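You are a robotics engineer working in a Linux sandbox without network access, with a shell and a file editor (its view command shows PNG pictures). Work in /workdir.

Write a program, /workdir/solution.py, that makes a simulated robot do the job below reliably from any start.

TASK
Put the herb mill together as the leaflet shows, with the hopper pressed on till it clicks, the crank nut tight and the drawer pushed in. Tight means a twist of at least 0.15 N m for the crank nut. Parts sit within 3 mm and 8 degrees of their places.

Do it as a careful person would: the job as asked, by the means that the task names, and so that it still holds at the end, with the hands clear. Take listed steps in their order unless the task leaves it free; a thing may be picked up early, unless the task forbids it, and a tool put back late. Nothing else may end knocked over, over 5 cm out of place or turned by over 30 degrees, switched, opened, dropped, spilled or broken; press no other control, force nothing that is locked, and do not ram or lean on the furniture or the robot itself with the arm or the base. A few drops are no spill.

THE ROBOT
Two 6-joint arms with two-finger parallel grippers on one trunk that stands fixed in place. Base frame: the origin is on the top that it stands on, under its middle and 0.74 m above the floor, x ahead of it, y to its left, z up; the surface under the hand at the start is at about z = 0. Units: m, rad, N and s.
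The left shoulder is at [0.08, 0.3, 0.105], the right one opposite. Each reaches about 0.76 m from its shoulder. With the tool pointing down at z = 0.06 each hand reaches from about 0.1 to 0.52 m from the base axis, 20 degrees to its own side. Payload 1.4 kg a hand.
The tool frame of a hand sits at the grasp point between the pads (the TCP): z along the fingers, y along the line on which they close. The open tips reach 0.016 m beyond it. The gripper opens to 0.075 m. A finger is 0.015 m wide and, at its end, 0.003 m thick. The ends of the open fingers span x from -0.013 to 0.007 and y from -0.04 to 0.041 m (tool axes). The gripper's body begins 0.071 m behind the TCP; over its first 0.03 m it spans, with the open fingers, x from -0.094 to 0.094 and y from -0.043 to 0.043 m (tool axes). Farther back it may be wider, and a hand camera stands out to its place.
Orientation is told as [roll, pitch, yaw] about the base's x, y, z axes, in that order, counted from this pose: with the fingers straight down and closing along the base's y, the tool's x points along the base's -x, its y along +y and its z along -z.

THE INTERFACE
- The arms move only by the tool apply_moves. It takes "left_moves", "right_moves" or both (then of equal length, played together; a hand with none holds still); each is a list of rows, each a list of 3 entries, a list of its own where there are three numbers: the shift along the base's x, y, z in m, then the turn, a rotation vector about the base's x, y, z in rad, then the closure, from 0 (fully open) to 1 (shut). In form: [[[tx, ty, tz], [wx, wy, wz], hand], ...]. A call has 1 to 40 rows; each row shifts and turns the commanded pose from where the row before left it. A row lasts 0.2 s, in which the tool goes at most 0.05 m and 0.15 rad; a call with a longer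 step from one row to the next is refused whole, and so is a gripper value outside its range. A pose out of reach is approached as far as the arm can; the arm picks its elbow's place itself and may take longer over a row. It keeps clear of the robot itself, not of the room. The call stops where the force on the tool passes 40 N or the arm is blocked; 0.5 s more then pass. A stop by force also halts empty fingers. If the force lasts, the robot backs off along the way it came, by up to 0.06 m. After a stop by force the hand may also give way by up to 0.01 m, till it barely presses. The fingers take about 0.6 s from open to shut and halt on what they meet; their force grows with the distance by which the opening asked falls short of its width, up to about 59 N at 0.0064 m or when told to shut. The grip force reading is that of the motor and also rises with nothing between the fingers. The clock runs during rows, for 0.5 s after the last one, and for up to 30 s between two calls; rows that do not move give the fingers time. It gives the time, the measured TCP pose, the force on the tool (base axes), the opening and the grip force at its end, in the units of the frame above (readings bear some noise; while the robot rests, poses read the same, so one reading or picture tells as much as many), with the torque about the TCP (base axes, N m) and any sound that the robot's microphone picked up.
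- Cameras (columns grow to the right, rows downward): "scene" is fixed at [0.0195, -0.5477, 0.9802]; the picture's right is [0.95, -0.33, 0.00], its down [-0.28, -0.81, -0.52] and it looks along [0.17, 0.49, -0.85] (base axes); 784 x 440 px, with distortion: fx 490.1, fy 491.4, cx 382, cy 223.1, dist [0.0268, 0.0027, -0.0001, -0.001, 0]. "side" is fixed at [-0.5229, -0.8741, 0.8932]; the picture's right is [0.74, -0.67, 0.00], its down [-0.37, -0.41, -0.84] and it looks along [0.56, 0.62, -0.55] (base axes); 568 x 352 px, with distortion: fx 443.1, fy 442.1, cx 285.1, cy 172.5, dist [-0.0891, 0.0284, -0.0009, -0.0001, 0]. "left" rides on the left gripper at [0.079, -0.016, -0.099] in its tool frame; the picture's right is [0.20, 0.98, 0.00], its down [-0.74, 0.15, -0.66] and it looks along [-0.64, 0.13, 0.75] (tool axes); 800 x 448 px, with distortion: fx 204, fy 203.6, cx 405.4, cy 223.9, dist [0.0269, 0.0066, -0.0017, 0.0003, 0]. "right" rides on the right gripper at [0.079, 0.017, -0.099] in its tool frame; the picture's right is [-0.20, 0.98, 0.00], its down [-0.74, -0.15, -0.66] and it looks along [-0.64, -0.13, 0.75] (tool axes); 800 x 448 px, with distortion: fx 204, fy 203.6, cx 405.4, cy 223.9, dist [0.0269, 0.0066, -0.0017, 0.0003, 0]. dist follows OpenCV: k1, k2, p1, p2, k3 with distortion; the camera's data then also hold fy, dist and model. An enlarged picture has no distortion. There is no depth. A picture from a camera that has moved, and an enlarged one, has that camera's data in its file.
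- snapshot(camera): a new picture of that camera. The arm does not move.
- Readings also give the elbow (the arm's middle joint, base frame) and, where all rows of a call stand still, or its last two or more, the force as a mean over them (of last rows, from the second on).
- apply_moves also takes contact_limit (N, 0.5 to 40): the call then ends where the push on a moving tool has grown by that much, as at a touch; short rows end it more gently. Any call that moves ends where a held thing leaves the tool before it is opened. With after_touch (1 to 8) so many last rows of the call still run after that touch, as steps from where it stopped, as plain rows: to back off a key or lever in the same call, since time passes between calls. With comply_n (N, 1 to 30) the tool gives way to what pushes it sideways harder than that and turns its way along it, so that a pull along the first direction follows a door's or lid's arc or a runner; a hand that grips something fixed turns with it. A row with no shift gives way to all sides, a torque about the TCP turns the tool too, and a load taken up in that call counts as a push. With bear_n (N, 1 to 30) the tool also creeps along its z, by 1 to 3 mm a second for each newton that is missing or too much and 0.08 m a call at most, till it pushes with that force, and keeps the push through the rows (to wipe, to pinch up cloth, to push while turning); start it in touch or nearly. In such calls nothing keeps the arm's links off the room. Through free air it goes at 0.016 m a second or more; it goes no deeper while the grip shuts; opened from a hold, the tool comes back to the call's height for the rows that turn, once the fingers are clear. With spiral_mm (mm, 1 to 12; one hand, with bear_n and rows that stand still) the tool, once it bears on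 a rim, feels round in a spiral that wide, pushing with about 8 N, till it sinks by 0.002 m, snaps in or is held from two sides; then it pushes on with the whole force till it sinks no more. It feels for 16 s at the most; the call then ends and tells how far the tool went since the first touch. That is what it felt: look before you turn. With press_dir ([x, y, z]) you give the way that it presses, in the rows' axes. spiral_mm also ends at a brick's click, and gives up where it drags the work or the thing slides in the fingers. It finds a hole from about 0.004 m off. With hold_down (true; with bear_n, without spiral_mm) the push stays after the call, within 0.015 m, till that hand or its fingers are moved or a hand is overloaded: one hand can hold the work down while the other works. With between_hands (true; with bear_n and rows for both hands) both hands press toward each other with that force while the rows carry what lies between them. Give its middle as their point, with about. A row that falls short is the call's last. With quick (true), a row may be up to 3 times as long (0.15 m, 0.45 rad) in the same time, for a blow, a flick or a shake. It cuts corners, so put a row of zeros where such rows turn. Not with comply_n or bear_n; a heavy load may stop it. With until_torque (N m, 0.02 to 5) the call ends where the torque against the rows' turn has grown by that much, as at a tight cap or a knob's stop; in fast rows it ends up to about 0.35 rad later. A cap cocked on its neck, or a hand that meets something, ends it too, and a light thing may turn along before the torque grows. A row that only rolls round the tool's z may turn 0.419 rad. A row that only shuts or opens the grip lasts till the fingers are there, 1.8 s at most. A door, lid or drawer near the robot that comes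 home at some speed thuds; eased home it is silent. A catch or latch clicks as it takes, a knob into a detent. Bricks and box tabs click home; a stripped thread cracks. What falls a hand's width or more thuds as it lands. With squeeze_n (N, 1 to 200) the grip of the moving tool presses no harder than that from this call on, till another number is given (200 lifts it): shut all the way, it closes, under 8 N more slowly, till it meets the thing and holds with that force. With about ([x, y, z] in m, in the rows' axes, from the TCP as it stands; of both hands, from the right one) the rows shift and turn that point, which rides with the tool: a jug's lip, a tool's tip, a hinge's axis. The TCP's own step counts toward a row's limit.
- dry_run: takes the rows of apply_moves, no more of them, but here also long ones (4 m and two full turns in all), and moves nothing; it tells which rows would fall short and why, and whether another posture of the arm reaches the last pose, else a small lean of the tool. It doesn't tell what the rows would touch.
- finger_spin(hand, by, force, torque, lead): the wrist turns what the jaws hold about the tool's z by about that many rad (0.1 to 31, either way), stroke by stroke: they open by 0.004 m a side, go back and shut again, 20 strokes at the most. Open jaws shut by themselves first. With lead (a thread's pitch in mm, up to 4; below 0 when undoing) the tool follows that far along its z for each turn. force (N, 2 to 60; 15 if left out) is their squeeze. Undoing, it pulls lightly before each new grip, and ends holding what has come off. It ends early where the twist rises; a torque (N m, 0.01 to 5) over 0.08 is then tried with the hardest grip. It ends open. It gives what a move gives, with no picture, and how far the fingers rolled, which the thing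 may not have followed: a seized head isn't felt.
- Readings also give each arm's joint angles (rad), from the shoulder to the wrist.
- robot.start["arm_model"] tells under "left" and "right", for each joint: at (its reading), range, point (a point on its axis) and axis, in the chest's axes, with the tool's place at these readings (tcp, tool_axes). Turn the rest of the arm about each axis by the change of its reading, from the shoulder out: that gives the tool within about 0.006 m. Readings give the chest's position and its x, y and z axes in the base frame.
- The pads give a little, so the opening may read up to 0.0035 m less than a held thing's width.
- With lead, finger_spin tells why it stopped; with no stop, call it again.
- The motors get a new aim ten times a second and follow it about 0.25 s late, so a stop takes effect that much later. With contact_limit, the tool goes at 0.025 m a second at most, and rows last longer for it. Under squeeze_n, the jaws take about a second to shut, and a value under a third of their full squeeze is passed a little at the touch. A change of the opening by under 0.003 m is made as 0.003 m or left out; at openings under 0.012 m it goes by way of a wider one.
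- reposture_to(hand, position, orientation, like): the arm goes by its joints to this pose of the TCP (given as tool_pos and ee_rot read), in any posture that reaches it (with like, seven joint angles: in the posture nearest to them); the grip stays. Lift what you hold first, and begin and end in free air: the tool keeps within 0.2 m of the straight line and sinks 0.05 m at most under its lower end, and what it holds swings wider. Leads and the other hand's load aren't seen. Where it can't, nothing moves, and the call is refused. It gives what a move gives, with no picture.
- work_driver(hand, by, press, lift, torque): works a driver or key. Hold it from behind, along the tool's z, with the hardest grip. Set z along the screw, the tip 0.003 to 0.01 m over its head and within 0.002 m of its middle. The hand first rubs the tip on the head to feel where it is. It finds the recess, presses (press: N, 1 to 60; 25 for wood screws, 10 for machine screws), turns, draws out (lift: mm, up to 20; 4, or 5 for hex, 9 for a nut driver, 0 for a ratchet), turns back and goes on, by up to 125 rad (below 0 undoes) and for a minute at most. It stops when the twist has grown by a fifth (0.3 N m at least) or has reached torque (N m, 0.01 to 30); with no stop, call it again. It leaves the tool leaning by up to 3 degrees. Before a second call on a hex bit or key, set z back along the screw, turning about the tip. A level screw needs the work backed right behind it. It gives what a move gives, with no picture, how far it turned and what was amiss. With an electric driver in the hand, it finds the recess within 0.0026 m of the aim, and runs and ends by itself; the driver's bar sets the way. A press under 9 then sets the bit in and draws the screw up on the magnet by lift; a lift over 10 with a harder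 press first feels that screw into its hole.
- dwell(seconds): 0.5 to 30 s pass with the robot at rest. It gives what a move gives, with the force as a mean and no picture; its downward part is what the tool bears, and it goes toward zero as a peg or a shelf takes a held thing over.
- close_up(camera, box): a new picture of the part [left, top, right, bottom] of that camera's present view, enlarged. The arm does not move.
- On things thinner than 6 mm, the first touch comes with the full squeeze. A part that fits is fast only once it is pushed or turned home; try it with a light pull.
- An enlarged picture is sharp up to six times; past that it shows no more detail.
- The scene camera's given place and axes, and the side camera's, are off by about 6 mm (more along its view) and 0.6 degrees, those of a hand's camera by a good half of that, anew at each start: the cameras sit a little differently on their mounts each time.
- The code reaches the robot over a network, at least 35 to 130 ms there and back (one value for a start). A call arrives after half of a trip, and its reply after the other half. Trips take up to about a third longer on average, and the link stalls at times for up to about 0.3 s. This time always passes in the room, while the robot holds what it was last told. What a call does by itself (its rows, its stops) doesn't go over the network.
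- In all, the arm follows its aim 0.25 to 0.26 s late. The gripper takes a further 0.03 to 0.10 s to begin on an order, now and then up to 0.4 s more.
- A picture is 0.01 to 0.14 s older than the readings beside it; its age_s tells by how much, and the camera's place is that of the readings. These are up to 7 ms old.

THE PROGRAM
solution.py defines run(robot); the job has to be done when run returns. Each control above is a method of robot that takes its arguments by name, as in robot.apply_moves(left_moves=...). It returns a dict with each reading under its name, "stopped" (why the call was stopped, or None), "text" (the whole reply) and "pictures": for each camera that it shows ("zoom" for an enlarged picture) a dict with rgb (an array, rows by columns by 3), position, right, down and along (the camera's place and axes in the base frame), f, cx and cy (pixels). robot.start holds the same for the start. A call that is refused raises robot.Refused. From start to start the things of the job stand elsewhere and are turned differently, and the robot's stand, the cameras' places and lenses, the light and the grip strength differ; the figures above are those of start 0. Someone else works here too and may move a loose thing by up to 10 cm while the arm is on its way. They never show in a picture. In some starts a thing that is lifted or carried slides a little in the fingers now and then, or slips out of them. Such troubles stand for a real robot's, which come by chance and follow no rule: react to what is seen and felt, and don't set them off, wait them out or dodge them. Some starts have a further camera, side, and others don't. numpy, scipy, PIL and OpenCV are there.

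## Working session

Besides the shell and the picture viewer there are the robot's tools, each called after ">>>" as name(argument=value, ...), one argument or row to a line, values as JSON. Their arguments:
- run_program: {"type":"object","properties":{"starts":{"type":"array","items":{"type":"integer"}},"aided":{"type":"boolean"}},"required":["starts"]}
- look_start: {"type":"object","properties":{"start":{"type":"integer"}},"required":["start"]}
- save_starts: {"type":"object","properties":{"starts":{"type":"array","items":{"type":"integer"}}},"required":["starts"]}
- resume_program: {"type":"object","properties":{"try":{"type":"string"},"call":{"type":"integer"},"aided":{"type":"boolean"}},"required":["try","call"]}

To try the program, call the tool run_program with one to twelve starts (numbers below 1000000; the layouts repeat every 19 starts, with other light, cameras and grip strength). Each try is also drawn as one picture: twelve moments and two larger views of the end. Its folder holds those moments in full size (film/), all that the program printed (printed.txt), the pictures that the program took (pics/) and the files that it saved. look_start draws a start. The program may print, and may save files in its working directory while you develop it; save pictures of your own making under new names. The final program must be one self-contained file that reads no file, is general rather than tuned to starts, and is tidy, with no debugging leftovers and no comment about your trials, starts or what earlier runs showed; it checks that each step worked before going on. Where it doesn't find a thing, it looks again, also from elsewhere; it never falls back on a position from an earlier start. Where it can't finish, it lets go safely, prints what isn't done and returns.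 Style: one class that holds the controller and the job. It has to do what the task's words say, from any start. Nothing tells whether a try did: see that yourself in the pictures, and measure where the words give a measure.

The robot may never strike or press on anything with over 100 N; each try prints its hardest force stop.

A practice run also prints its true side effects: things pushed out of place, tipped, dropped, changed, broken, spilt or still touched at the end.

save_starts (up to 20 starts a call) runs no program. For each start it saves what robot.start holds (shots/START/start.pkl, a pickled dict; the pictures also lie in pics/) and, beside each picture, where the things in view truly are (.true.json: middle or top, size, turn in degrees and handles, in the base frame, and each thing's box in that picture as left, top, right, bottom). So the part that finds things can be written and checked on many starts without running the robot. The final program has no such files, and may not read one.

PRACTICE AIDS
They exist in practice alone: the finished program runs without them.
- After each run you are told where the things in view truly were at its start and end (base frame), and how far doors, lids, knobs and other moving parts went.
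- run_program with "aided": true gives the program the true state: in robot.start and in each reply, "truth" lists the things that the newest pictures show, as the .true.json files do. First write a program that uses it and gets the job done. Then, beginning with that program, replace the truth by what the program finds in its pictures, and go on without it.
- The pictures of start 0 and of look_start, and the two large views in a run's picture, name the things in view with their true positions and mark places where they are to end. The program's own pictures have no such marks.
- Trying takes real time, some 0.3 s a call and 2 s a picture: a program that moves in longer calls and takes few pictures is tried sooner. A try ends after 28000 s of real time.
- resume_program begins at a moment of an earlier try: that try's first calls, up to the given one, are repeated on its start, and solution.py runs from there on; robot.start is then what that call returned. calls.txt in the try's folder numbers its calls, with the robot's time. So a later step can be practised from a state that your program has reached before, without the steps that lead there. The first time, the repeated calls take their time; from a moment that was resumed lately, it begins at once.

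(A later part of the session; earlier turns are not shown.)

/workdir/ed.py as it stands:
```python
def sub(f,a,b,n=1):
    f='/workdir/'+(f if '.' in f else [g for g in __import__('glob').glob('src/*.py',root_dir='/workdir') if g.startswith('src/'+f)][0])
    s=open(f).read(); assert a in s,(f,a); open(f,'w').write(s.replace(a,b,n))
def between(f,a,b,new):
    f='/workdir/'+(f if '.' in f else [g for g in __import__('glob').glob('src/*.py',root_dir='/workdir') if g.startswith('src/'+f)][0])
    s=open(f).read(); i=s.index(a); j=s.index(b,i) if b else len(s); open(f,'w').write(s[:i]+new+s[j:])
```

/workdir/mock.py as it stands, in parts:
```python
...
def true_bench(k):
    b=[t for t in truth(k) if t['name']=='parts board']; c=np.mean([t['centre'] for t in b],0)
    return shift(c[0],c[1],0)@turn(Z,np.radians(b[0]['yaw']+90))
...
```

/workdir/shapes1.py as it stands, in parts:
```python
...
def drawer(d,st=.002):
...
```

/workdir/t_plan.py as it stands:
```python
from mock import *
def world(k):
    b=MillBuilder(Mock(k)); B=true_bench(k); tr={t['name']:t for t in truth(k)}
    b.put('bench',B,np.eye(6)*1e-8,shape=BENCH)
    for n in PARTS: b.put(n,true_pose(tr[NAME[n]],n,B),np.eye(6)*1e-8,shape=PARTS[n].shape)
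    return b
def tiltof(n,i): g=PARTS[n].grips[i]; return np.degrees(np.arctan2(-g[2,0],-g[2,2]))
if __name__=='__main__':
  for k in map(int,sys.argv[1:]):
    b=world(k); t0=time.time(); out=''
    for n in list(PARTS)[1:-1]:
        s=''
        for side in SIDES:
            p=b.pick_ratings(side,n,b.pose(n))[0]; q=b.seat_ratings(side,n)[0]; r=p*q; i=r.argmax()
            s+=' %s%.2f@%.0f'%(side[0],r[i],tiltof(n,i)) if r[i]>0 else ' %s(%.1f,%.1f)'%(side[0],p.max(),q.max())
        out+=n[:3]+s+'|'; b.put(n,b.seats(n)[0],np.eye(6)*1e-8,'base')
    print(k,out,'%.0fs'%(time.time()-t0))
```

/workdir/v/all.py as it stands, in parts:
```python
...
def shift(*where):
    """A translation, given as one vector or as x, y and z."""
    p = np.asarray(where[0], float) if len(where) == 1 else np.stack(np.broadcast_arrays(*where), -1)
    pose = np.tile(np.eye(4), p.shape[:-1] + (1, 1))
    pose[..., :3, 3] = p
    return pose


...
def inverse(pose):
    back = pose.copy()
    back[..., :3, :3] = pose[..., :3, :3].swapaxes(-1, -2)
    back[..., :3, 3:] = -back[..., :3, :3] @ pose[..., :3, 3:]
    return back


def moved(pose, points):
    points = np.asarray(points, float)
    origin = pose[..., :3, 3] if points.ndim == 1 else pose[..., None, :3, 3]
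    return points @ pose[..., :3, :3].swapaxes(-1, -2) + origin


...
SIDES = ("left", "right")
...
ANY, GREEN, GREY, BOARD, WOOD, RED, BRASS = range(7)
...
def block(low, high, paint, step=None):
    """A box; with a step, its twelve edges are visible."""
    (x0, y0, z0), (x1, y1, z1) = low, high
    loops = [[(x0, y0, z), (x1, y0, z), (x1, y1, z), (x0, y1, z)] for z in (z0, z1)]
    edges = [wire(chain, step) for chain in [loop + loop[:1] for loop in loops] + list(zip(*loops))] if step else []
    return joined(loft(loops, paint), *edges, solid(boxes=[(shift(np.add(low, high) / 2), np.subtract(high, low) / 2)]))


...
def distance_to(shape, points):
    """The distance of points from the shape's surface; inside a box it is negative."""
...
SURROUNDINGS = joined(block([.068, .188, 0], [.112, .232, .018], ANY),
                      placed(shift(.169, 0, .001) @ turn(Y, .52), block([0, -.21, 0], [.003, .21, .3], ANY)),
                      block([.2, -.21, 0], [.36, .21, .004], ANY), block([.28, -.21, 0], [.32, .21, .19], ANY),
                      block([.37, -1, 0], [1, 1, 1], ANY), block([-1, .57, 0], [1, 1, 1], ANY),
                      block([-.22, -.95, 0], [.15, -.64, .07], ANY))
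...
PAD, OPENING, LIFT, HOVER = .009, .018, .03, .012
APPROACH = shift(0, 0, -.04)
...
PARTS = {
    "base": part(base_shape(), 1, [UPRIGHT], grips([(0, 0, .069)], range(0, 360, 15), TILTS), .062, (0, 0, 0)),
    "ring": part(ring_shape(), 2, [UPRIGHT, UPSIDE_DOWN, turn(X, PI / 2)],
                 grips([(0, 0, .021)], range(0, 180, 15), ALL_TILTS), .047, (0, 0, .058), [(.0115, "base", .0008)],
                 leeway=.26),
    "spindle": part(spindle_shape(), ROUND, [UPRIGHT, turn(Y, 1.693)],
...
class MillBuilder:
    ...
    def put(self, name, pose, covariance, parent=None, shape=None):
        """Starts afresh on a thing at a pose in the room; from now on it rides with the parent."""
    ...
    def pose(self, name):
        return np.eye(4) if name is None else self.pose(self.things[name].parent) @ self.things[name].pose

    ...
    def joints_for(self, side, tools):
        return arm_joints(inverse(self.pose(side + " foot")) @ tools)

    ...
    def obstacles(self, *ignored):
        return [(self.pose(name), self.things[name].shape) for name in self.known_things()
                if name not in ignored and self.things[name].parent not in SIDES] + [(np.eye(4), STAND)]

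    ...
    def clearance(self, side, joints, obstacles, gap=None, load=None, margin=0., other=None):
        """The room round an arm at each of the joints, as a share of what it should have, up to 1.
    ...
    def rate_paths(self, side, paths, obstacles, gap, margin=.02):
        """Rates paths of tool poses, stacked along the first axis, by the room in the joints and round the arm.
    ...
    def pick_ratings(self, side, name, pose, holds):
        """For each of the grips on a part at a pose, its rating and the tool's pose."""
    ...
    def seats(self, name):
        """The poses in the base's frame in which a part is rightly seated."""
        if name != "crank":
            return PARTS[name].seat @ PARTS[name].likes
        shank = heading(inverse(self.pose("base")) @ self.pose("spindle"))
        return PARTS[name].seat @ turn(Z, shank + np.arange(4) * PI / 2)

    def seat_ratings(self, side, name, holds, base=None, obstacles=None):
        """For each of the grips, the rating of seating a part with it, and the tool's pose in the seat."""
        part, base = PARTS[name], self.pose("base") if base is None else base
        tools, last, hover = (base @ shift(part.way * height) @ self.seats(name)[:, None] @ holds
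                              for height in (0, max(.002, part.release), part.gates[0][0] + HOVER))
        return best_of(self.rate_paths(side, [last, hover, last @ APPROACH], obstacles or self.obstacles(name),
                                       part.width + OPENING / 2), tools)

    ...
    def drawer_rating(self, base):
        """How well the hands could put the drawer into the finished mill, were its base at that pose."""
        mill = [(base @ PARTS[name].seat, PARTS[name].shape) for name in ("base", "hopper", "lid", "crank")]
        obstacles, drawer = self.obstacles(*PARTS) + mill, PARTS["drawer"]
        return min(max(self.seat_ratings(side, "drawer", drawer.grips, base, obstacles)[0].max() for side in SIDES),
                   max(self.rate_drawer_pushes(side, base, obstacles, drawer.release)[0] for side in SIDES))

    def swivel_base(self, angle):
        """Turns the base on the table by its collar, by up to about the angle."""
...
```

```bash
cd /workdir; python3 - <<'E'
from ed import *
sub('b','block([0, -.21, 0], [.003, .21, .3], ANY)),\n                      block([.2, -.21, 0], [.36, .21, .004], ANY), block([.28, -.21, 0], [.32, .21, .19], ANY),','block([0, -.21, 0], [.2, .21, .3], ANY)),')
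sub('k','''        obstacles, drawer = self.obstacles(*PARTS) + mill, PARTS["drawer"]
''','''        obstacles, drawer = self.obstacles(*PARTS) + mill, PARTS["drawer"]
        hover = inverse(self.pose("bench")) @ base @ shift(drawer.way * (drawer.gates[0][0] + HOVER)) @ drawer.seat
        if distance_to(SURROUNDINGS, moved(hover, drawer.hull)).min() < .012:
            return 0
''')
E
python3 - <<'E'
from t_plan import *
b=world(0); P=PARTS['drawer']; pose=b.pose('drawer'); tools=pose@P.grips
print(b.rate_paths('left',[tools,tools@APPROACH],b.obstacles('drawer'),.026).round(1))
print(b.clearance('left',b.joints_for('left',tools),[(pose,P.shape)],.026).round(1))
b=world(10); P=PARTS['spindle']; pose=b.pose('spindle'); print(pose, true_bench(10)[:3,3]); print([ (n,b.pose(n)[:2,3]) for n in PARTS])
for s in SIDES:
    r=b.pick_ratings(s,'spindle',pose,P.grips)[0]; print(s,[(i//48,round(tiltof('spindle',i)),round(r[i],2)) for i in np.flatnonzero(r)])
b.put('ring',b.pose('base')@b.seats('ring')[0],np.eye(6)*1e-8,'base')
for s in SIDES:
    r=b.seat_ratings(s,'spindle',P.grips)[0]; print(s,[(int(i//48),round(tiltof('spindle',i)),round(float(r[i]),2)) for i in np.flatnonzero(r)])
E
```

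```text
[0.  0.  0.  0.  0.  0.  0.  0.  0.  0.  0.  0.  0.  0.  0.  0.  0.  0.  0.  0.  0.4 0.9 1.  1.  0.9 0.9 0.9 0.8 0.5 0.  0.3 0.3 0.3 0.2 0.  0.  0.  0.  0.  0.  0.  0.
 0.  0.  0.  0.  0.  0.  0.  0.3 0.7 1.  1.  0.9 0.9 0.9 0.9 0.8 0.4 0. ]
[-0.4 -0.3 -0.2 -0.2 -0.1 -0.   0.   0.   0.  -0.1 -0.3 -0.5 -0.6 -0.7 -0.7 -0.5 -0.5 -0.7 -0.8 -0.8 -0.9 -0.9 -0.6 -0.3 -0.1 -0.1 -0.1 -0.1  0.  -0.6 -0.6 -0.5 -0.7
 -0.8 -0.8 -0.9 -0.9 -0.6 -0.3 -0.1 -0.1 -0.1 -0.1  0.  -0.6 -0.4 -0.3 -0.2 -0.2 -0.1 -0.   0.   0.   0.  -0.1 -0.3 -0.5 -0.6 -0.7 -0.7]
[[ 0.0733 -0.7986 -0.5973  0.6497]
 [-0.0973 -0.6018  0.7927  0.0772]
 [-0.9925  0.     -0.1219  0.0169]
 [ 0.      0.      0.      1.    ]] [ 0.37  -0.128  0.   ]
[('base', array([ 0.3134, -0.1256])), ('ring', array([0.345, 0.063])), ('spindle', array([0.6497, 0.0772])), ('hopper', array([0.525, 0.264])), ('bush', array([ 0.4  , -0.526])), ('lid', array([ 0.433, -0.289])), ('crank', array([ 0.2023, -0.3998])), ('nut', array([ 0.325, -0.278])), ('drawer', array([0.244, 0.265]))]
left []
right []
left [(0, -68, 0.26), (0, -60, 0.4), (0, -52, 0.48), (0, -45, 0.52), (0, -37, 0.52), (0, -30, 0.35), (0, 30, 0.95), (0, 38, 0.92), (0, 45, 0.9), (0, 53, 0.86), (0, 60, 0.83), (0, 68, 0.8), (0, 75, 0.77), (0, 83, 0.71), (1, -68, 0.26), (1, -60, 0.4), (1, -52, 0.48), (1, -45, 0.52), (1, -37, 0.52), (1, -30, 0.48), (1, -22, 0.2), (1, 30, 0.95), (1, 38, 0.92), (1, 45, 0.9), (1, 53, 0.86), (1, 60, 0.83), (1, 68, 0.8), (1, 75, 0.75), (1, 83, 0.29)]
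right [(0, -82, 0.13), (0, -75, 0.46), (0, -68, 0.64), (0, -60, 0.67), (0, -52, 0.71), (0, -45, 0.74), (0, -37, 0.77), (0, -30, 0.72), (0, -22, 0.58), (0, -15, 0.41), (0, -7, 0.23), (0, 8, 0.38), (0, 15, 0.88), (0, 23, 0.97), (0, 30, 0.95), (0, 38, 0.92), (0, 45, 0.89), (0, 53, 0.86), (0, 60, 0.83), (0, 68, 0.78), (0, 75, 0.72), (0, 83, 0.55), (1, -75, 0.26), (1, -68, 0.62), (1, -60, 0.67), (1, -52, 0.71), (1, -45, 0.75), (1, -37, 0.77), (1, -30, 0.75), (1, -22, 0.69), (1, -15, 0.57), (1, -7, 0.42), (1, 0, 0.24), (1, 8, 0.62), (1, 15, 0.99), (1, 23, 0.97), (1, 30, 0.95), (1, 38, 0.92), (1, 45, 0.89), (1, 53, 0.86), (1, 60, 0.83), (1, 68, 0.78), (1, 75, 0.69), (1, 83, 0.2)]
```

```bash
cd /workdir; ls; wc -l src/*
```

```text
__pycache__
arm0.pkl
arm0.py
arm10.pkl
arm8.pkl
build.py
core.py
dev_tail.py
ed.py
exp
lg.sh
lib.py
m_arm.py
m_arm2.py
m_arm3.py
m_base.py
m_parts.py
mock.py
mont.py
off.py
ov.py
pics
room.py
runs
shapes0.py
shapes1.py
shots
solution.py
src
start0
t1.py
t2.py
t3.py
t_crank.py
t_dims.py
t_e.py
t_fingers.py
t_lag.py
t_lay.py
t_match.py
t_nut.py
t_ortho.py
t_plan.py
t_plan2.py
t_scan.py
t_shank.py
t_sweep.py
t_tight.py
v
vis.py
   187 src/a_geometry.py
   281 src/b_shapes.py
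   265 src/c_vision.py
   110 src/d_search.py
    85 src/e_parts.py
   120 src/f_state.py
   215 src/g_motion.py
   210 src/h_looking.py
   307 src/i_handling.py
    98 src/j_nut.py
    79 src/k_job.py
  1957 total
```

```bash
cd /workdir; cat src/a_*.py src/b_*.py
```

```text
"""Puts the herb mill together with two soft, imprecise arms.

Every thing is a small model whose edges are matched in the hand cameras' pictures. One Kalman filter
turns those matches into the things' poses and into a calibration of both arms. Each part is then picked,
lined up over its seat under the eyes of both cameras, let down and checked, in the leaflet's order.

Poses are 4 x 4 matrices, and a twist is a shift and a rotation vector about a pose's own origin.
Most helpers take stacks of either. Units are metres and radians.
"""
from types import SimpleNamespace as Record

import cv2
import numpy as np
from numpy.linalg import norm
from scipy.linalg import block_diag
from scipy.spatial.distance import cdist
from scipy.spatial.transform import Rotation

PI = np.pi
X, Y, Z = 0, 1, 2
UP = np.array([0., 0., 1.])


# ---------------------------------------------------------------- poses

def shift(*where):
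    """A translation, given as one vector or as x, y and z."""
    p = np.asarray(where[0], float) if len(where) == 1 else np.stack(np.broadcast_arrays(*where), -1)
    pose = np.tile(np.eye(4), p.shape[:-1] + (1, 1))
    pose[..., :3, 3] = p
    return pose


def turn(axis, angle):
    """A rotation about the X, Y or Z axis."""
    pose = np.tile(np.eye(4), np.shape(angle) + (1, 1))
    i, j = (axis + 1) % 3, (axis + 2) % 3
    pose[..., i, i] = pose[..., j, j] = np.cos(angle)
    pose[..., j, i] = np.sin(angle)
    pose[..., i, j] = -np.sin(angle)
    return pose


def inverse(pose):
    back = pose.copy()
    back[..., :3, :3] = pose[..., :3, :3].swapaxes(-1, -2)
    back[..., :3, 3:] = -back[..., :3, :3] @ pose[..., :3, 3:]
    return back


def moved(pose, points):
    points = np.asarray(points, float)
    origin = pose[..., :3, 3] if points.ndim == 1 else pose[..., None, :3, 3]
    return points @ pose[..., :3, :3].swapaxes(-1, -2) + origin


def nudged(pose, twist):
    twist = np.asarray(twist, float)
    out = shift(pose[..., :3, 3] + twist[..., :3])
    spin = Rotation.from_rotvec(twist[..., 3:].reshape(-1, 3)).as_matrix()
    out[..., :3, :3] = spin.reshape(twist.shape[:-1] + (3, 3)) @ pose[..., :3, :3]
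    return out


def twist_between(a, b):
    """The twist that nudges pose a into pose b."""
    spin = b[..., :3, :3] @ a[..., :3, :3].swapaxes(-1, -2)
    angles = Rotation.from_matrix(spin.reshape(-1, 3, 3)).as_rotvec().reshape(spin.shape[:-1])
    return np.concatenate([b[..., :3, 3] - a[..., :3, 3], angles], -1)


def lever(arm):
    """The matrix that carries a twist over to a point that lies further on by the vector arm."""
    matrix = np.eye(6)
    matrix[:3, 3:] = np.cross(arm, np.eye(3))
    return matrix


def unit(v):
    return v / (norm(v, axis=-1, keepdims=True) + 1e-12)


def spread(*deviations):
    return np.diag(np.square(deviations))


def pose_from(position, axes):
    pose = shift(position)
    pose[:3, :3] = Rotation.from_matrix(axes).as_matrix()
    return pose


def heading(pose):
    return np.arctan2(pose[..., 1, 0], pose[..., 0, 0])


def wrapped(angle, period=2 * PI):
    return (angle + period / 2) % period - period / 2


def every(*choices):
    """All combinations of the choices, one flat array for each."""
    return [grid.ravel() for grid in np.meshgrid(*choices, indexing="ij")]


def best_of(ratings, poses):
    """The best rating along the first axis, and the pose that has it."""
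    return ratings.max(0), poses[ratings.argmax(0), np.arange(ratings.shape[1])]


def thinned(count, most):
    return np.linspace(0, count - 1, min(count, most)).astype(int)


# ---------------------------------------------------------------- the arm

SIDES = ("left", "right")
OTHER = {"left": "right", "right": "left"}
FEET = {"left": shift(.06, .3, 0), "right": shift(.06, -.3, 0)}
SHOULDER = np.array([.02, 0, .1052])
UPPER_ARM, FOREARM, ELBOW_CRANK, WRIST = .264, .245, .06, .0739
WRIST_TO_TCP = np.array([.044, 0, .1664])
JOINT_AXES = (Z, Y, Y, Y, X, Z)
JOINT_RANGE = np.array([[-2.5, -1.536, .5, -1.536, -1.536, -2.06], [2.5, 2.06, 3.054, 1.536, 1.536, 2.06]])
FINGERS_DOWN = turn(Y, PI)
FULL_GAP = .075
LAG, LOAD_LAG = np.array([.007, .019, .015, .015, .014, .013]), np.array([0, .07, .06, 0, 0, 0])
BACKLASH = np.array([-.003, -.001, -.001, -.002, -.004, -.0035])
DRIFT = .004
STIFFNESS = np.array([80, 80, 80, 10, 10, 10])


def arm_frames(joints):
    """The frames of the six joints and of the tool, from the arm's foot."""
    links = ([0, 0, 0], SHOULDER, [0, 0, UPPER_ARM], [-ELBOW_CRANK, 0, FOREARM], [0, 0, WRIST], [0, 0, 0])
    frames = [np.eye(4)]
    for i, link in enumerate(links):
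        frames.append(frames[-1] @ shift(link) @ turn(JOINT_AXES[i], joints[..., i]))
    return frames[1:] + [frames[-1] @ shift(WRIST_TO_TCP)]


def arm_joints(tool):
    """The joints for a tool pose. Out of reach, the elbow comes out below its range."""
    wrist = moved(tool, -WRIST_TO_TCP)
    swing = np.arctan2(wrist[..., Y], wrist[..., X])
    axes = turn(Z, -swing) @ tool
    pitch = np.arctan2(axes[..., X, Z], axes[..., Z, Z]) % (2 * PI)
    out = np.hypot(wrist[..., X], wrist[..., Y]) - SHOULDER[X] - WRIST * np.sin(pitch)
    up = wrist[..., Z] - SHOULDER[Z] - WRIST * np.cos(pitch)
    fore = np.hypot(FOREARM, ELBOW_CRANK)
    cosine = (out ** 2 + up ** 2 - UPPER_ARM ** 2 - fore ** 2) / (2 * UPPER_ARM * fore)
    bend = np.arccos(np.clip(cosine, -1, 1))
    shoulder = np.arctan2(out, up) - np.arctan2(fore * np.sin(bend), UPPER_ARM + fore * np.cos(bend))
    elbow = bend + np.arctan2(ELBOW_CRANK, FOREARM)
    return np.stack([swing, shoulder, elbow, pitch - shoulder - elbow, -np.arcsin(np.clip(axes[..., Y, Z], -1, 1)),
                     np.arctan2(axes[..., Y, X], axes[..., Y, Y])], -1)


def joint_room(joints):
    return np.minimum(joints - JOINT_RANGE[0], JOINT_RANGE[1] - joints).min(-1)


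def joint_twists(frames):
    """The tool's twist for a turn of each joint, as columns."""
    axes = np.array([frame[:3, axis] for frame, axis in zip(frames, JOINT_AXES)])
    arms = np.array([frames[-1][:3, 3] - frame[:3, 3] for frame in frames[:6]])
    return np.vstack([np.cross(axes, arms).T, axes.T])


def overhang(joints):
    """How far the hand hangs out beyond each joint, about its mean; the links sag in proportion."""
    pitch = np.cumsum(joints[..., 1:4], -1)
    links = np.sin(pitch) * [UPPER_ARM, FOREARM, .15] - [.08, .22, .04]
    out = np.zeros(joints.shape)
    out[..., 1:4] = np.cumsum(links[..., ::-1], -1)[..., ::-1]
    return out


def rows_between(a, b, pace):
    """Twists that take the tool from joints a to joints b, each within that share of a row's limits."""
    def steps(count):
        poses = arm_frames(np.linspace(a, b, count + 1))[-1]
        return twist_between(poses[:-1], poses[1:])

    rough = steps(6)
    longest = max(norm(rough[:, :3], axis=1).max() / .05, norm(rough[:, 3:], axis=1).max() / .15)
    return steps(int(6 * longest / pace) + 1)

# ---------------------------------------------------------------- shapes

# Paints, each a range of redness, log(r / g), and of blueness, log(r b / g / g).
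ANY, GREEN, GREY, BOARD, WOOD, RED, BRASS = range(7)
PAINTS = np.array([[-99, 99, -99, 99], [-.9, -.13, -1.2, -.15], [-.13, .13, -.2, .2], [.08, .3, -.32, -.05],
                   [.24, .8, -.47, .05], [.4, 99, .15, 99], [-.13, 1.2, -99, -.48]], np.float32)


def solid(faces=(), paint=ANY, points=(), tangents=(), cones=(), boxes=(), lathes=()):
    """A shape: painted triangles, points along its edges, cones that give outlines, and bodies to keep off."""
    faces = np.reshape(faces, (-1, 3, 3))
    return Record(faces=faces, paints=np.broadcast_to(paint, len(faces)).astype(int),
                  points=np.reshape(points, (-1, 3)), tangents=np.reshape(tangents, (-1, 3)),
                  cones=list(cones), boxes=list(boxes), lathes=list(lathes))


def joined(*shapes):
    stack = {key: np.concatenate([vars(s)[key] for s in shapes]) for key in ("faces", "paints", "points", "tangents")}
    lists = {key: [item for s in shapes for item in vars(s)[key]] for key in ("cones", "boxes", "lathes")}
    return Record(**stack, **lists)


def placed(pose, shape):
    return solid(moved(pose, shape.faces.reshape(-1, 3)), shape.paints, moved(pose, shape.points),
                 shape.tangents @ pose[:3, :3].T,
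                 *[[(pose @ own, size) for own, size in items] for items in (shape.cones, shape.boxes, shape.lathes)])


def wire(corners, step):
    """Visible edges along a chain of corners."""
    corners = np.array(corners, float)
    pieces = []
    for a, b in zip(corners, corners[1:]):
        n = max(1, round(norm(b - a) / step))
        pieces.append(solid(points=a + np.outer((np.arange(n) + .5) / n, b - a), tangents=np.tile(unit(b - a), (n, 1))))
    return joined(*pieces)


def loft(loops, paint):
    """The skin over a stack of four-cornered loops."""
    loops = np.array(loops, float)
    quads = [loops[0], loops[-1]] + [np.array([a[i - 1], a[i], b[i], b[i - 1]])
                                     for a, b in zip(loops, loops[1:]) for i in range(4)]
    return solid([quad[[0, i, i + 1]] for quad in quads for i in (1, 2)], paint)


def block(low, high, paint, step=None):
    """A box; with a step, its twelve edges are visible."""
    (x0, y0, z0), (x1, y1, z1) = low, high
    loops = [[(x0, y0, z), (x1, y0, z), (x1, y1, z), (x0, y1, z)] for z in (z0, z1)]
    edges = [wire(chain, step) for chain in [loop + loop[:1] for loop in loops] + list(zip(*loops))] if step else []
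    return joined(loft(loops, paint), *edges, solid(boxes=[(shift(np.add(low, high) / 2), np.subtract(high, low) / 2)]))


def lathe(profile, paint, step, smooth=(), arc=(0, 2 * PI)):
    """A turned body from (radius, height) corners, with one paint or one for each stretch between them.

    Every corner makes a visible circle, but for those listed as smooth.
    """
    profile = np.array(profile, float)
    span = arc[1] - arc[0]
    around = np.linspace(*arc, int((14 + 450 * profile[:, 0].max()) * span / 2 / PI) + 2)

    def circle(radius, height, angles):
        return np.c_[radius * np.cos(angles), radius * np.sin(angles), np.full(len(angles), height)]

    pieces = [solid(lathes=[(np.eye(4), profile)])]
    for i, (radius, height) in enumerate(profile):
        if radius > 0 and i not in smooth:
            n = max(12, int(radius * span / step))
            angles = arc[0] + (np.arange(n) + .5) / n * span
            pieces.append(solid(points=circle(radius, height, angles), tangents=circle(1, 0, angles + PI / 2)))
    for low, high, colour in zip(profile, profile[1:], np.broadcast_to(paint, len(profile) - 1)):
        p, q = circle(*low, around), circle(*high, around)
        faces = [np.stack(corners, 1) for corners, radius in (((p[:-1], p[1:], q[1:]), low[0]),
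                                                              ((p[:-1], q[:-1], q[1:]), high[0])) if radius > 0]
        count = round((high[1] - low[1]) / step)
        pieces.append(solid(np.concatenate(faces), colour, cones=[(np.eye(4), (*low, *high, count))] * int(count > 0)))
        if span < 2 * PI:
            pieces += [wire([p[end], q[end]], step) for end in (0, -1)]
    return joined(*pieces)


def distance_to(shape, points):
    """The distance of points from the shape's surface; inside a box it is negative."""
    nearest, columns = np.full(len(points), np.inf), np.vstack([points.T, np.ones(len(points))])
    for pose, half in shape.boxes:
        beyond = np.abs(inverse(pose)[:3] @ columns) - half[:, None]
        nearest = np.minimum(nearest, norm(np.maximum(beyond, 0), axis=0) + np.minimum(beyond.max(0), 0))
    for pose, profile in shape.lathes:
        x, y, z = inverse(pose)[:3] @ columns
        r, z = np.sqrt(x * x + y * y) - profile[:-1, :1], z - profile[:-1, 1:]
        dr, dz = np.diff(profile, axis=0).T[..., None]
        along = np.clip((r * dr + z * dz) / (dr ** 2 + dz ** 2), 0, 1)
        nearest = np.minimum(nearest, np.sqrt(((r - along * dr) ** 2 + (z - along * dz) ** 2).min(0)))
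    return nearest


def surface_points(shape, count):
    """Points spread over the shape by area, and their paints."""
    faces = shape.faces
    area = np.cumsum(norm(np.cross(faces[:, 1] - faces[:, 0], faces[:, 2] - faces[:, 0]), axis=1))
    chosen = np.searchsorted(area, (np.arange(count) + .5) / count * area[-1])
    weights = np.random.default_rng(0).dirichlet([1, 1, 1], count)
    return (faces[chosen] * weights[..., None]).sum(1), shape.paints[chosen]


def outposts(shape, count):
    """A few points that span the shape, each as far as can be from those before."""
    points = np.vstack([shape.faces.reshape(-1, 3), surface_points(shape, 300)[0]])
    away, chosen = norm(points - points.mean(0), axis=1), []
    for _ in range(count):
        chosen.append(points[away.argmax()])
        away = np.minimum(away if len(chosen) > 1 else np.inf, norm(points - chosen[-1], axis=1))
    return np.array(chosen)


# A finger in sections: z, x of its sloping edge, and y of its inner and outer face beyond half the gap.
FINGER = np.array([[.013, -.006, 0, .0023], [-.015, -.032, 0, .0075], [-.033, -.05, .001, .015],
                   [-.051, -.07, .003, .023], [-.061, -.094, .004, .028], [-.073, -.094, .004, .028]])
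FINGER_TIP, FINGER_BACK = FINGER[0, 0], .007
PALM = block([-.097, -.049, -.097], [.008, .049, -.073], ANY)


def finger_shapes(gap):
    fingers = []
    for side in (1, -1):
        loops = np.array([[(x, side * (gap / 2 + y), z) for x, y in
                           ((FINGER_BACK, outer), (FINGER_BACK, inner), (edge, inner), (edge, outer))]
                          for z, edge, inner, outer in FINGER])
        chains = [loops[:4, 0], loops[:3, 2], loops[:3, 3], loops[0, :3]]
        fingers.append(joined(loft(loops, GREY), *[wire(chain, .0015) for chain in chains]))
    return fingers


def hand_balls(gap):
    """Balls (x, y, z, radius) in the tool frame that fill the hand."""
    balls = []
    for z in (.012, .008, .002, -.005, -.013, -.023, -.035, -.049, -.063):
        edge, inner, outer = (np.interp(-z, -FINGER[:, 0], FINGER[:, i]) for i in (1, 2, 3))
        radius = (outer - inner) / 2
        balls += [(x, side * (gap / 2 + inner + radius), z, radius) for side in (1, -1)
                  for x in np.linspace(edge + radius, FINGER_BACK - radius, 3 if z > -.015 else 4)]
    balls += [(x, y, -.085, .018) for x in (-.083, -.058, -.031, -.006) for y in (-.035, 0, .035)]
    balls += [(-.044, 0, -.11, .036), (-.044, 0, -.14, .036), (-.044, 0, -.175, .048)]
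    balls += [(.085, 0, -.106, .033), (.05, 0, -.113, .018), (.015, 0, -.119, .016)]
    return np.array(balls)


def ball_faces(centres, radii):
    """Rough skins for balls."""
    corners = np.stack(every(*[(-1.25, 1.25)] * 3), -1)[:, :, None] * np.eye(3)
    return (centres[:, None, None] + radii[:, None, None, None] * corners).reshape(-1, 3, 3)


# Balls that fill the links: the joint whose frame they are in, then x, y, z and radius.
LINK_BALLS = ([(1, 0, 0, z, .045) for z in (.15, .21, .264)]
              + [(2, -.05, 0, z, .045) for z in (.02, .09, .16)] + [(3, 0, 0, 0, .05)])


def base_shape():
    side, front, top, plate, door, roof, hole, step = .05, -.05, .058, .012, .036, .046, .018, .002
    collar = [(.031, top), (.031, .0688), (.0303, .0695), (.0255, .0695), (.0243, .0683), (.0243, top)]
    slot = .171
    outline = [[(-side, front, top), (side, front, top), (side, side, top), (-side, side, top), (-side, front, top),
                (-side, front, plate), (-door, front, plate), (-door, front, roof), (door, front, roof),
                (door, front, plate), (side, front, plate), (side, front, top)],
               [(side, front, plate), (side, side, plate), (side, side, top)],
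               [(side, side, plate), (-side, side, plate), (-side, side, top)],
               [(-side, side, plate), (-side, front, plate)]]
    return joined(block([-.075, -.088, 0], [.075, .062, plate], GREY, 2 * step),
                  block([-side, front, roof], [side, -.025, top], WOOD), block([-side, .025, roof], [side, side, top], WOOD),
                  block([-side, front, roof], [-.025, side, top], WOOD), block([.025, front, roof], [side, side, top], WOOD),
                  block([-side, front, plate], [-door, side, roof], WOOD), block([door, front, plate], [side, side, roof], WOOD),
                  block([-door, .04, plate], [door, side, roof], WOOD),
                  lathe(collar, GREY, step / 2, (1, 4), (slot, PI - slot)),
                  lathe(collar, GREY, step / 2, (1, 4), (PI + slot, 2 * PI - slot)),
                  lathe([(.037, top), (hole, top), (hole, roof)], WOOD, step / 2, (0,)),
                  lathe([(.008, roof), (.008, .054), (.0045, .054), (.0045, roof)], GREY, step / 2, (0, 3)),
                  *[wire(chain, step) for chain in outline])


def lugs_shape():
    lug = joined(block([.0235, -.0037, 0], [.03, .0037, .0096], ANY, .001), block([.0235, -.0037, .0096], [.03, .0037, .00961], GREY))
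    return joined(lug, placed(turn(Z, PI), lug))


def ring_shape():
    wall = [(.0163, 0), (.0235, 0), (.0235, .024), (.0189, .024), (.0163, 0)]
    return joined(lathe(wall, [GREY, ANY, GREY, ANY], .001, (4,)), lugs_shape())


def shank_shape(step=None):
    return block([-.0034, -.0034, .0875], [.0034, .0034, .0987], ANY, step)


def spindle_shape(shank_step=None):
    shaft = [(0, 0), (.004, 0), (.004, .012), (.015, .012), (.0077, .033), (.0058, .033), (.0058, .0875), (0, .0875)]
    thread = [(.003, .0987), (.003, .111), (.002, .113), (0, .113)]
    return joined(lathe(shaft, [ANY, ANY, ANY, ANY, GREY, ANY, GREY], .001), shank_shape(shank_step),
                  lathe(thread, GREY, .0007, (0, 1)))


HUB_HEIGHT = .038


def hopper_shape():
    wall = [(.0315, 0), (.0335, 0), (.0335, .026), (.045, .0512), (.045, .06), (.0416, .06), (.0416, .0512),
            (.0285, .022), (.0315, .015), (.0315, 0)]
    hub = [(.0132, HUB_HEIGHT), (.0132, .0467), (.009, .0467), (.009, HUB_HEIGHT)]
    return joined(lathe(wall, RED, .002, (2, 3, 6, 7, 8, 9)), lathe(hub, RED, .0012, (0, 3)))


def bush_shape():
    wall = [(.0062, 0), (.0083, 0), (.0083, .0075), (.0115, .0075), (.0115, .0187), (.0062, .0187), (.0062, 0)]
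    return lathe(wall, [BRASS] * 5 + [ANY], .0007, (6,))


def lid_shape():
    disc = [(.0065, 0), (.0405, 0), (.0405, .0055), (.045, .0055), (.045, .008), (.013, .011), (.013, .021),
            (.0066, .021), (.0065, 0)]
    return lathe(disc, [RED] * 5 + [GREY, GREY, ANY], .0015, (2, 8))


def crank_shape():
    half, top, hole = .011, .012, .0037
    square = [(hole, hole), (-hole, hole), (-hole, -hole), (hole, -hole), (hole, hole)]
    knob = [(.0068, .0047), (.0114, .016), (.0114, .0305), (.0077, .0343), (0, .0343)]
    return joined(block([-half, -half, 0], [half, half, top], GREY, .0012),
                  *[wire([(x, y, z) for x, y in square], .0006) for z in (0, top)],
                  block([half, -.007, 0], [.085, .007, .0047], GREY, .002),
                  placed(shift(.0755, 0, 0), lathe(knob, WOOD, .0012, (1, 2, 3))))


def nut_shape():
    wall = [(.0032, 0), (.0085, 0), (.0085, .004), (.0132, .004), (.0132, .0133), (.0032, .0133), (.0032, 0)]
    return lathe(wall, [BRASS] * 5 + [ANY], .0007, (6,))


def drawer_shape():
    side, top, back, front, wall, step = .0352, .032, .0565, -.0308, .004, .002
    edges = []
    for x, y, heights in ((side, back, (0, top)), (side - wall, back - wall, (wall, top))):
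        edges += [[(-x, front, z), (-x, y, z), (x, y, z), (x, front, z)] for z in heights]
        edges += [[(corner, y, z) for z in heights] for corner in (x, -x)]
    knob = lathe([(.0067, .0387), (.0067, .0447), (.0102, .0447), (.0102, .0567), (0, .0567)], BRASS, step / 2)
    return joined(block([-side, front, 0], [wall - side, back, top], WOOD), block([side - wall, front, 0], [side, back, top], WOOD),
                  block([-side, back - wall, 0], [side, back, top], WOOD), block([-side, front, 0], [side, back, wall], WOOD),
                  block([-.042, -.0387, 0], [.042, front, .0373], WOOD, step),
                  placed(shift(0, 0, .0188) @ turn(X, PI / 2), knob), *[wire(chain, step) for chain in edges])


BOARD_HALF, BOARD_OFFSET, BOARD_TOP = np.array([.165, .15]), .29, .008
# The left board's holder, the leaflet, the walls and the tub, about the point between the boards.
SURROUNDINGS = joined(block([.068, .188, 0], [.112, .232, .018], ANY),
                      placed(shift(.169, 0, .001) @ turn(Y, .52), block([0, -.21, 0], [.2, .21, .3], ANY)),
                      block([.37, -1, 0], [1, 1, 1], ANY), block([-1, .57, 0], [1, 1, 1], ANY),
                      block([-.22, -.95, 0], [.15, -.64, .07], ANY))
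# The camera's pole, the arms' feet, and the room that the robot keeps free round its shoulders.
STAND = joined(block([-.045, -.045, 0], [.045, .045, 1], ANY),
               *[placed(foot, block([-.04, -half, 0], [.04, half, top], ANY))
                 for foot in FEET.values() for half, top in ((.103, .008), (.04, .05))],
               solid(lathes=[(foot, np.array([(.06, 0), (.06, .14), (0, .17)])) for foot in FEET.values()]))


def board_shape(offset):
    x, y = BOARD_HALF
    rim = [(x, y, BOARD_TOP), (-x, y, BOARD_TOP), (-x, -y, BOARD_TOP), (x, -y, BOARD_TOP), (x, y, BOARD_TOP)]
    return placed(shift(0, offset, 0), joined(block([-x, -y, 0], [x, y, BOARD_TOP], BOARD), wire(rim, .006)))


BENCH = joined(board_shape(BOARD_OFFSET), board_shape(-BOARD_OFFSET), SURROUNDINGS)
BOARD_RIMS = BENCH.points.reshape(2, -1, 3)


def ground_height(points):
    """The height of the bench under points that are given in its frame."""
    return BOARD_TOP * ((np.abs(points[..., X]) < BOARD_HALF[X])
                        & (np.abs(np.abs(points[..., Y]) - BOARD_OFFSET) < BOARD_HALF[Y]))
```

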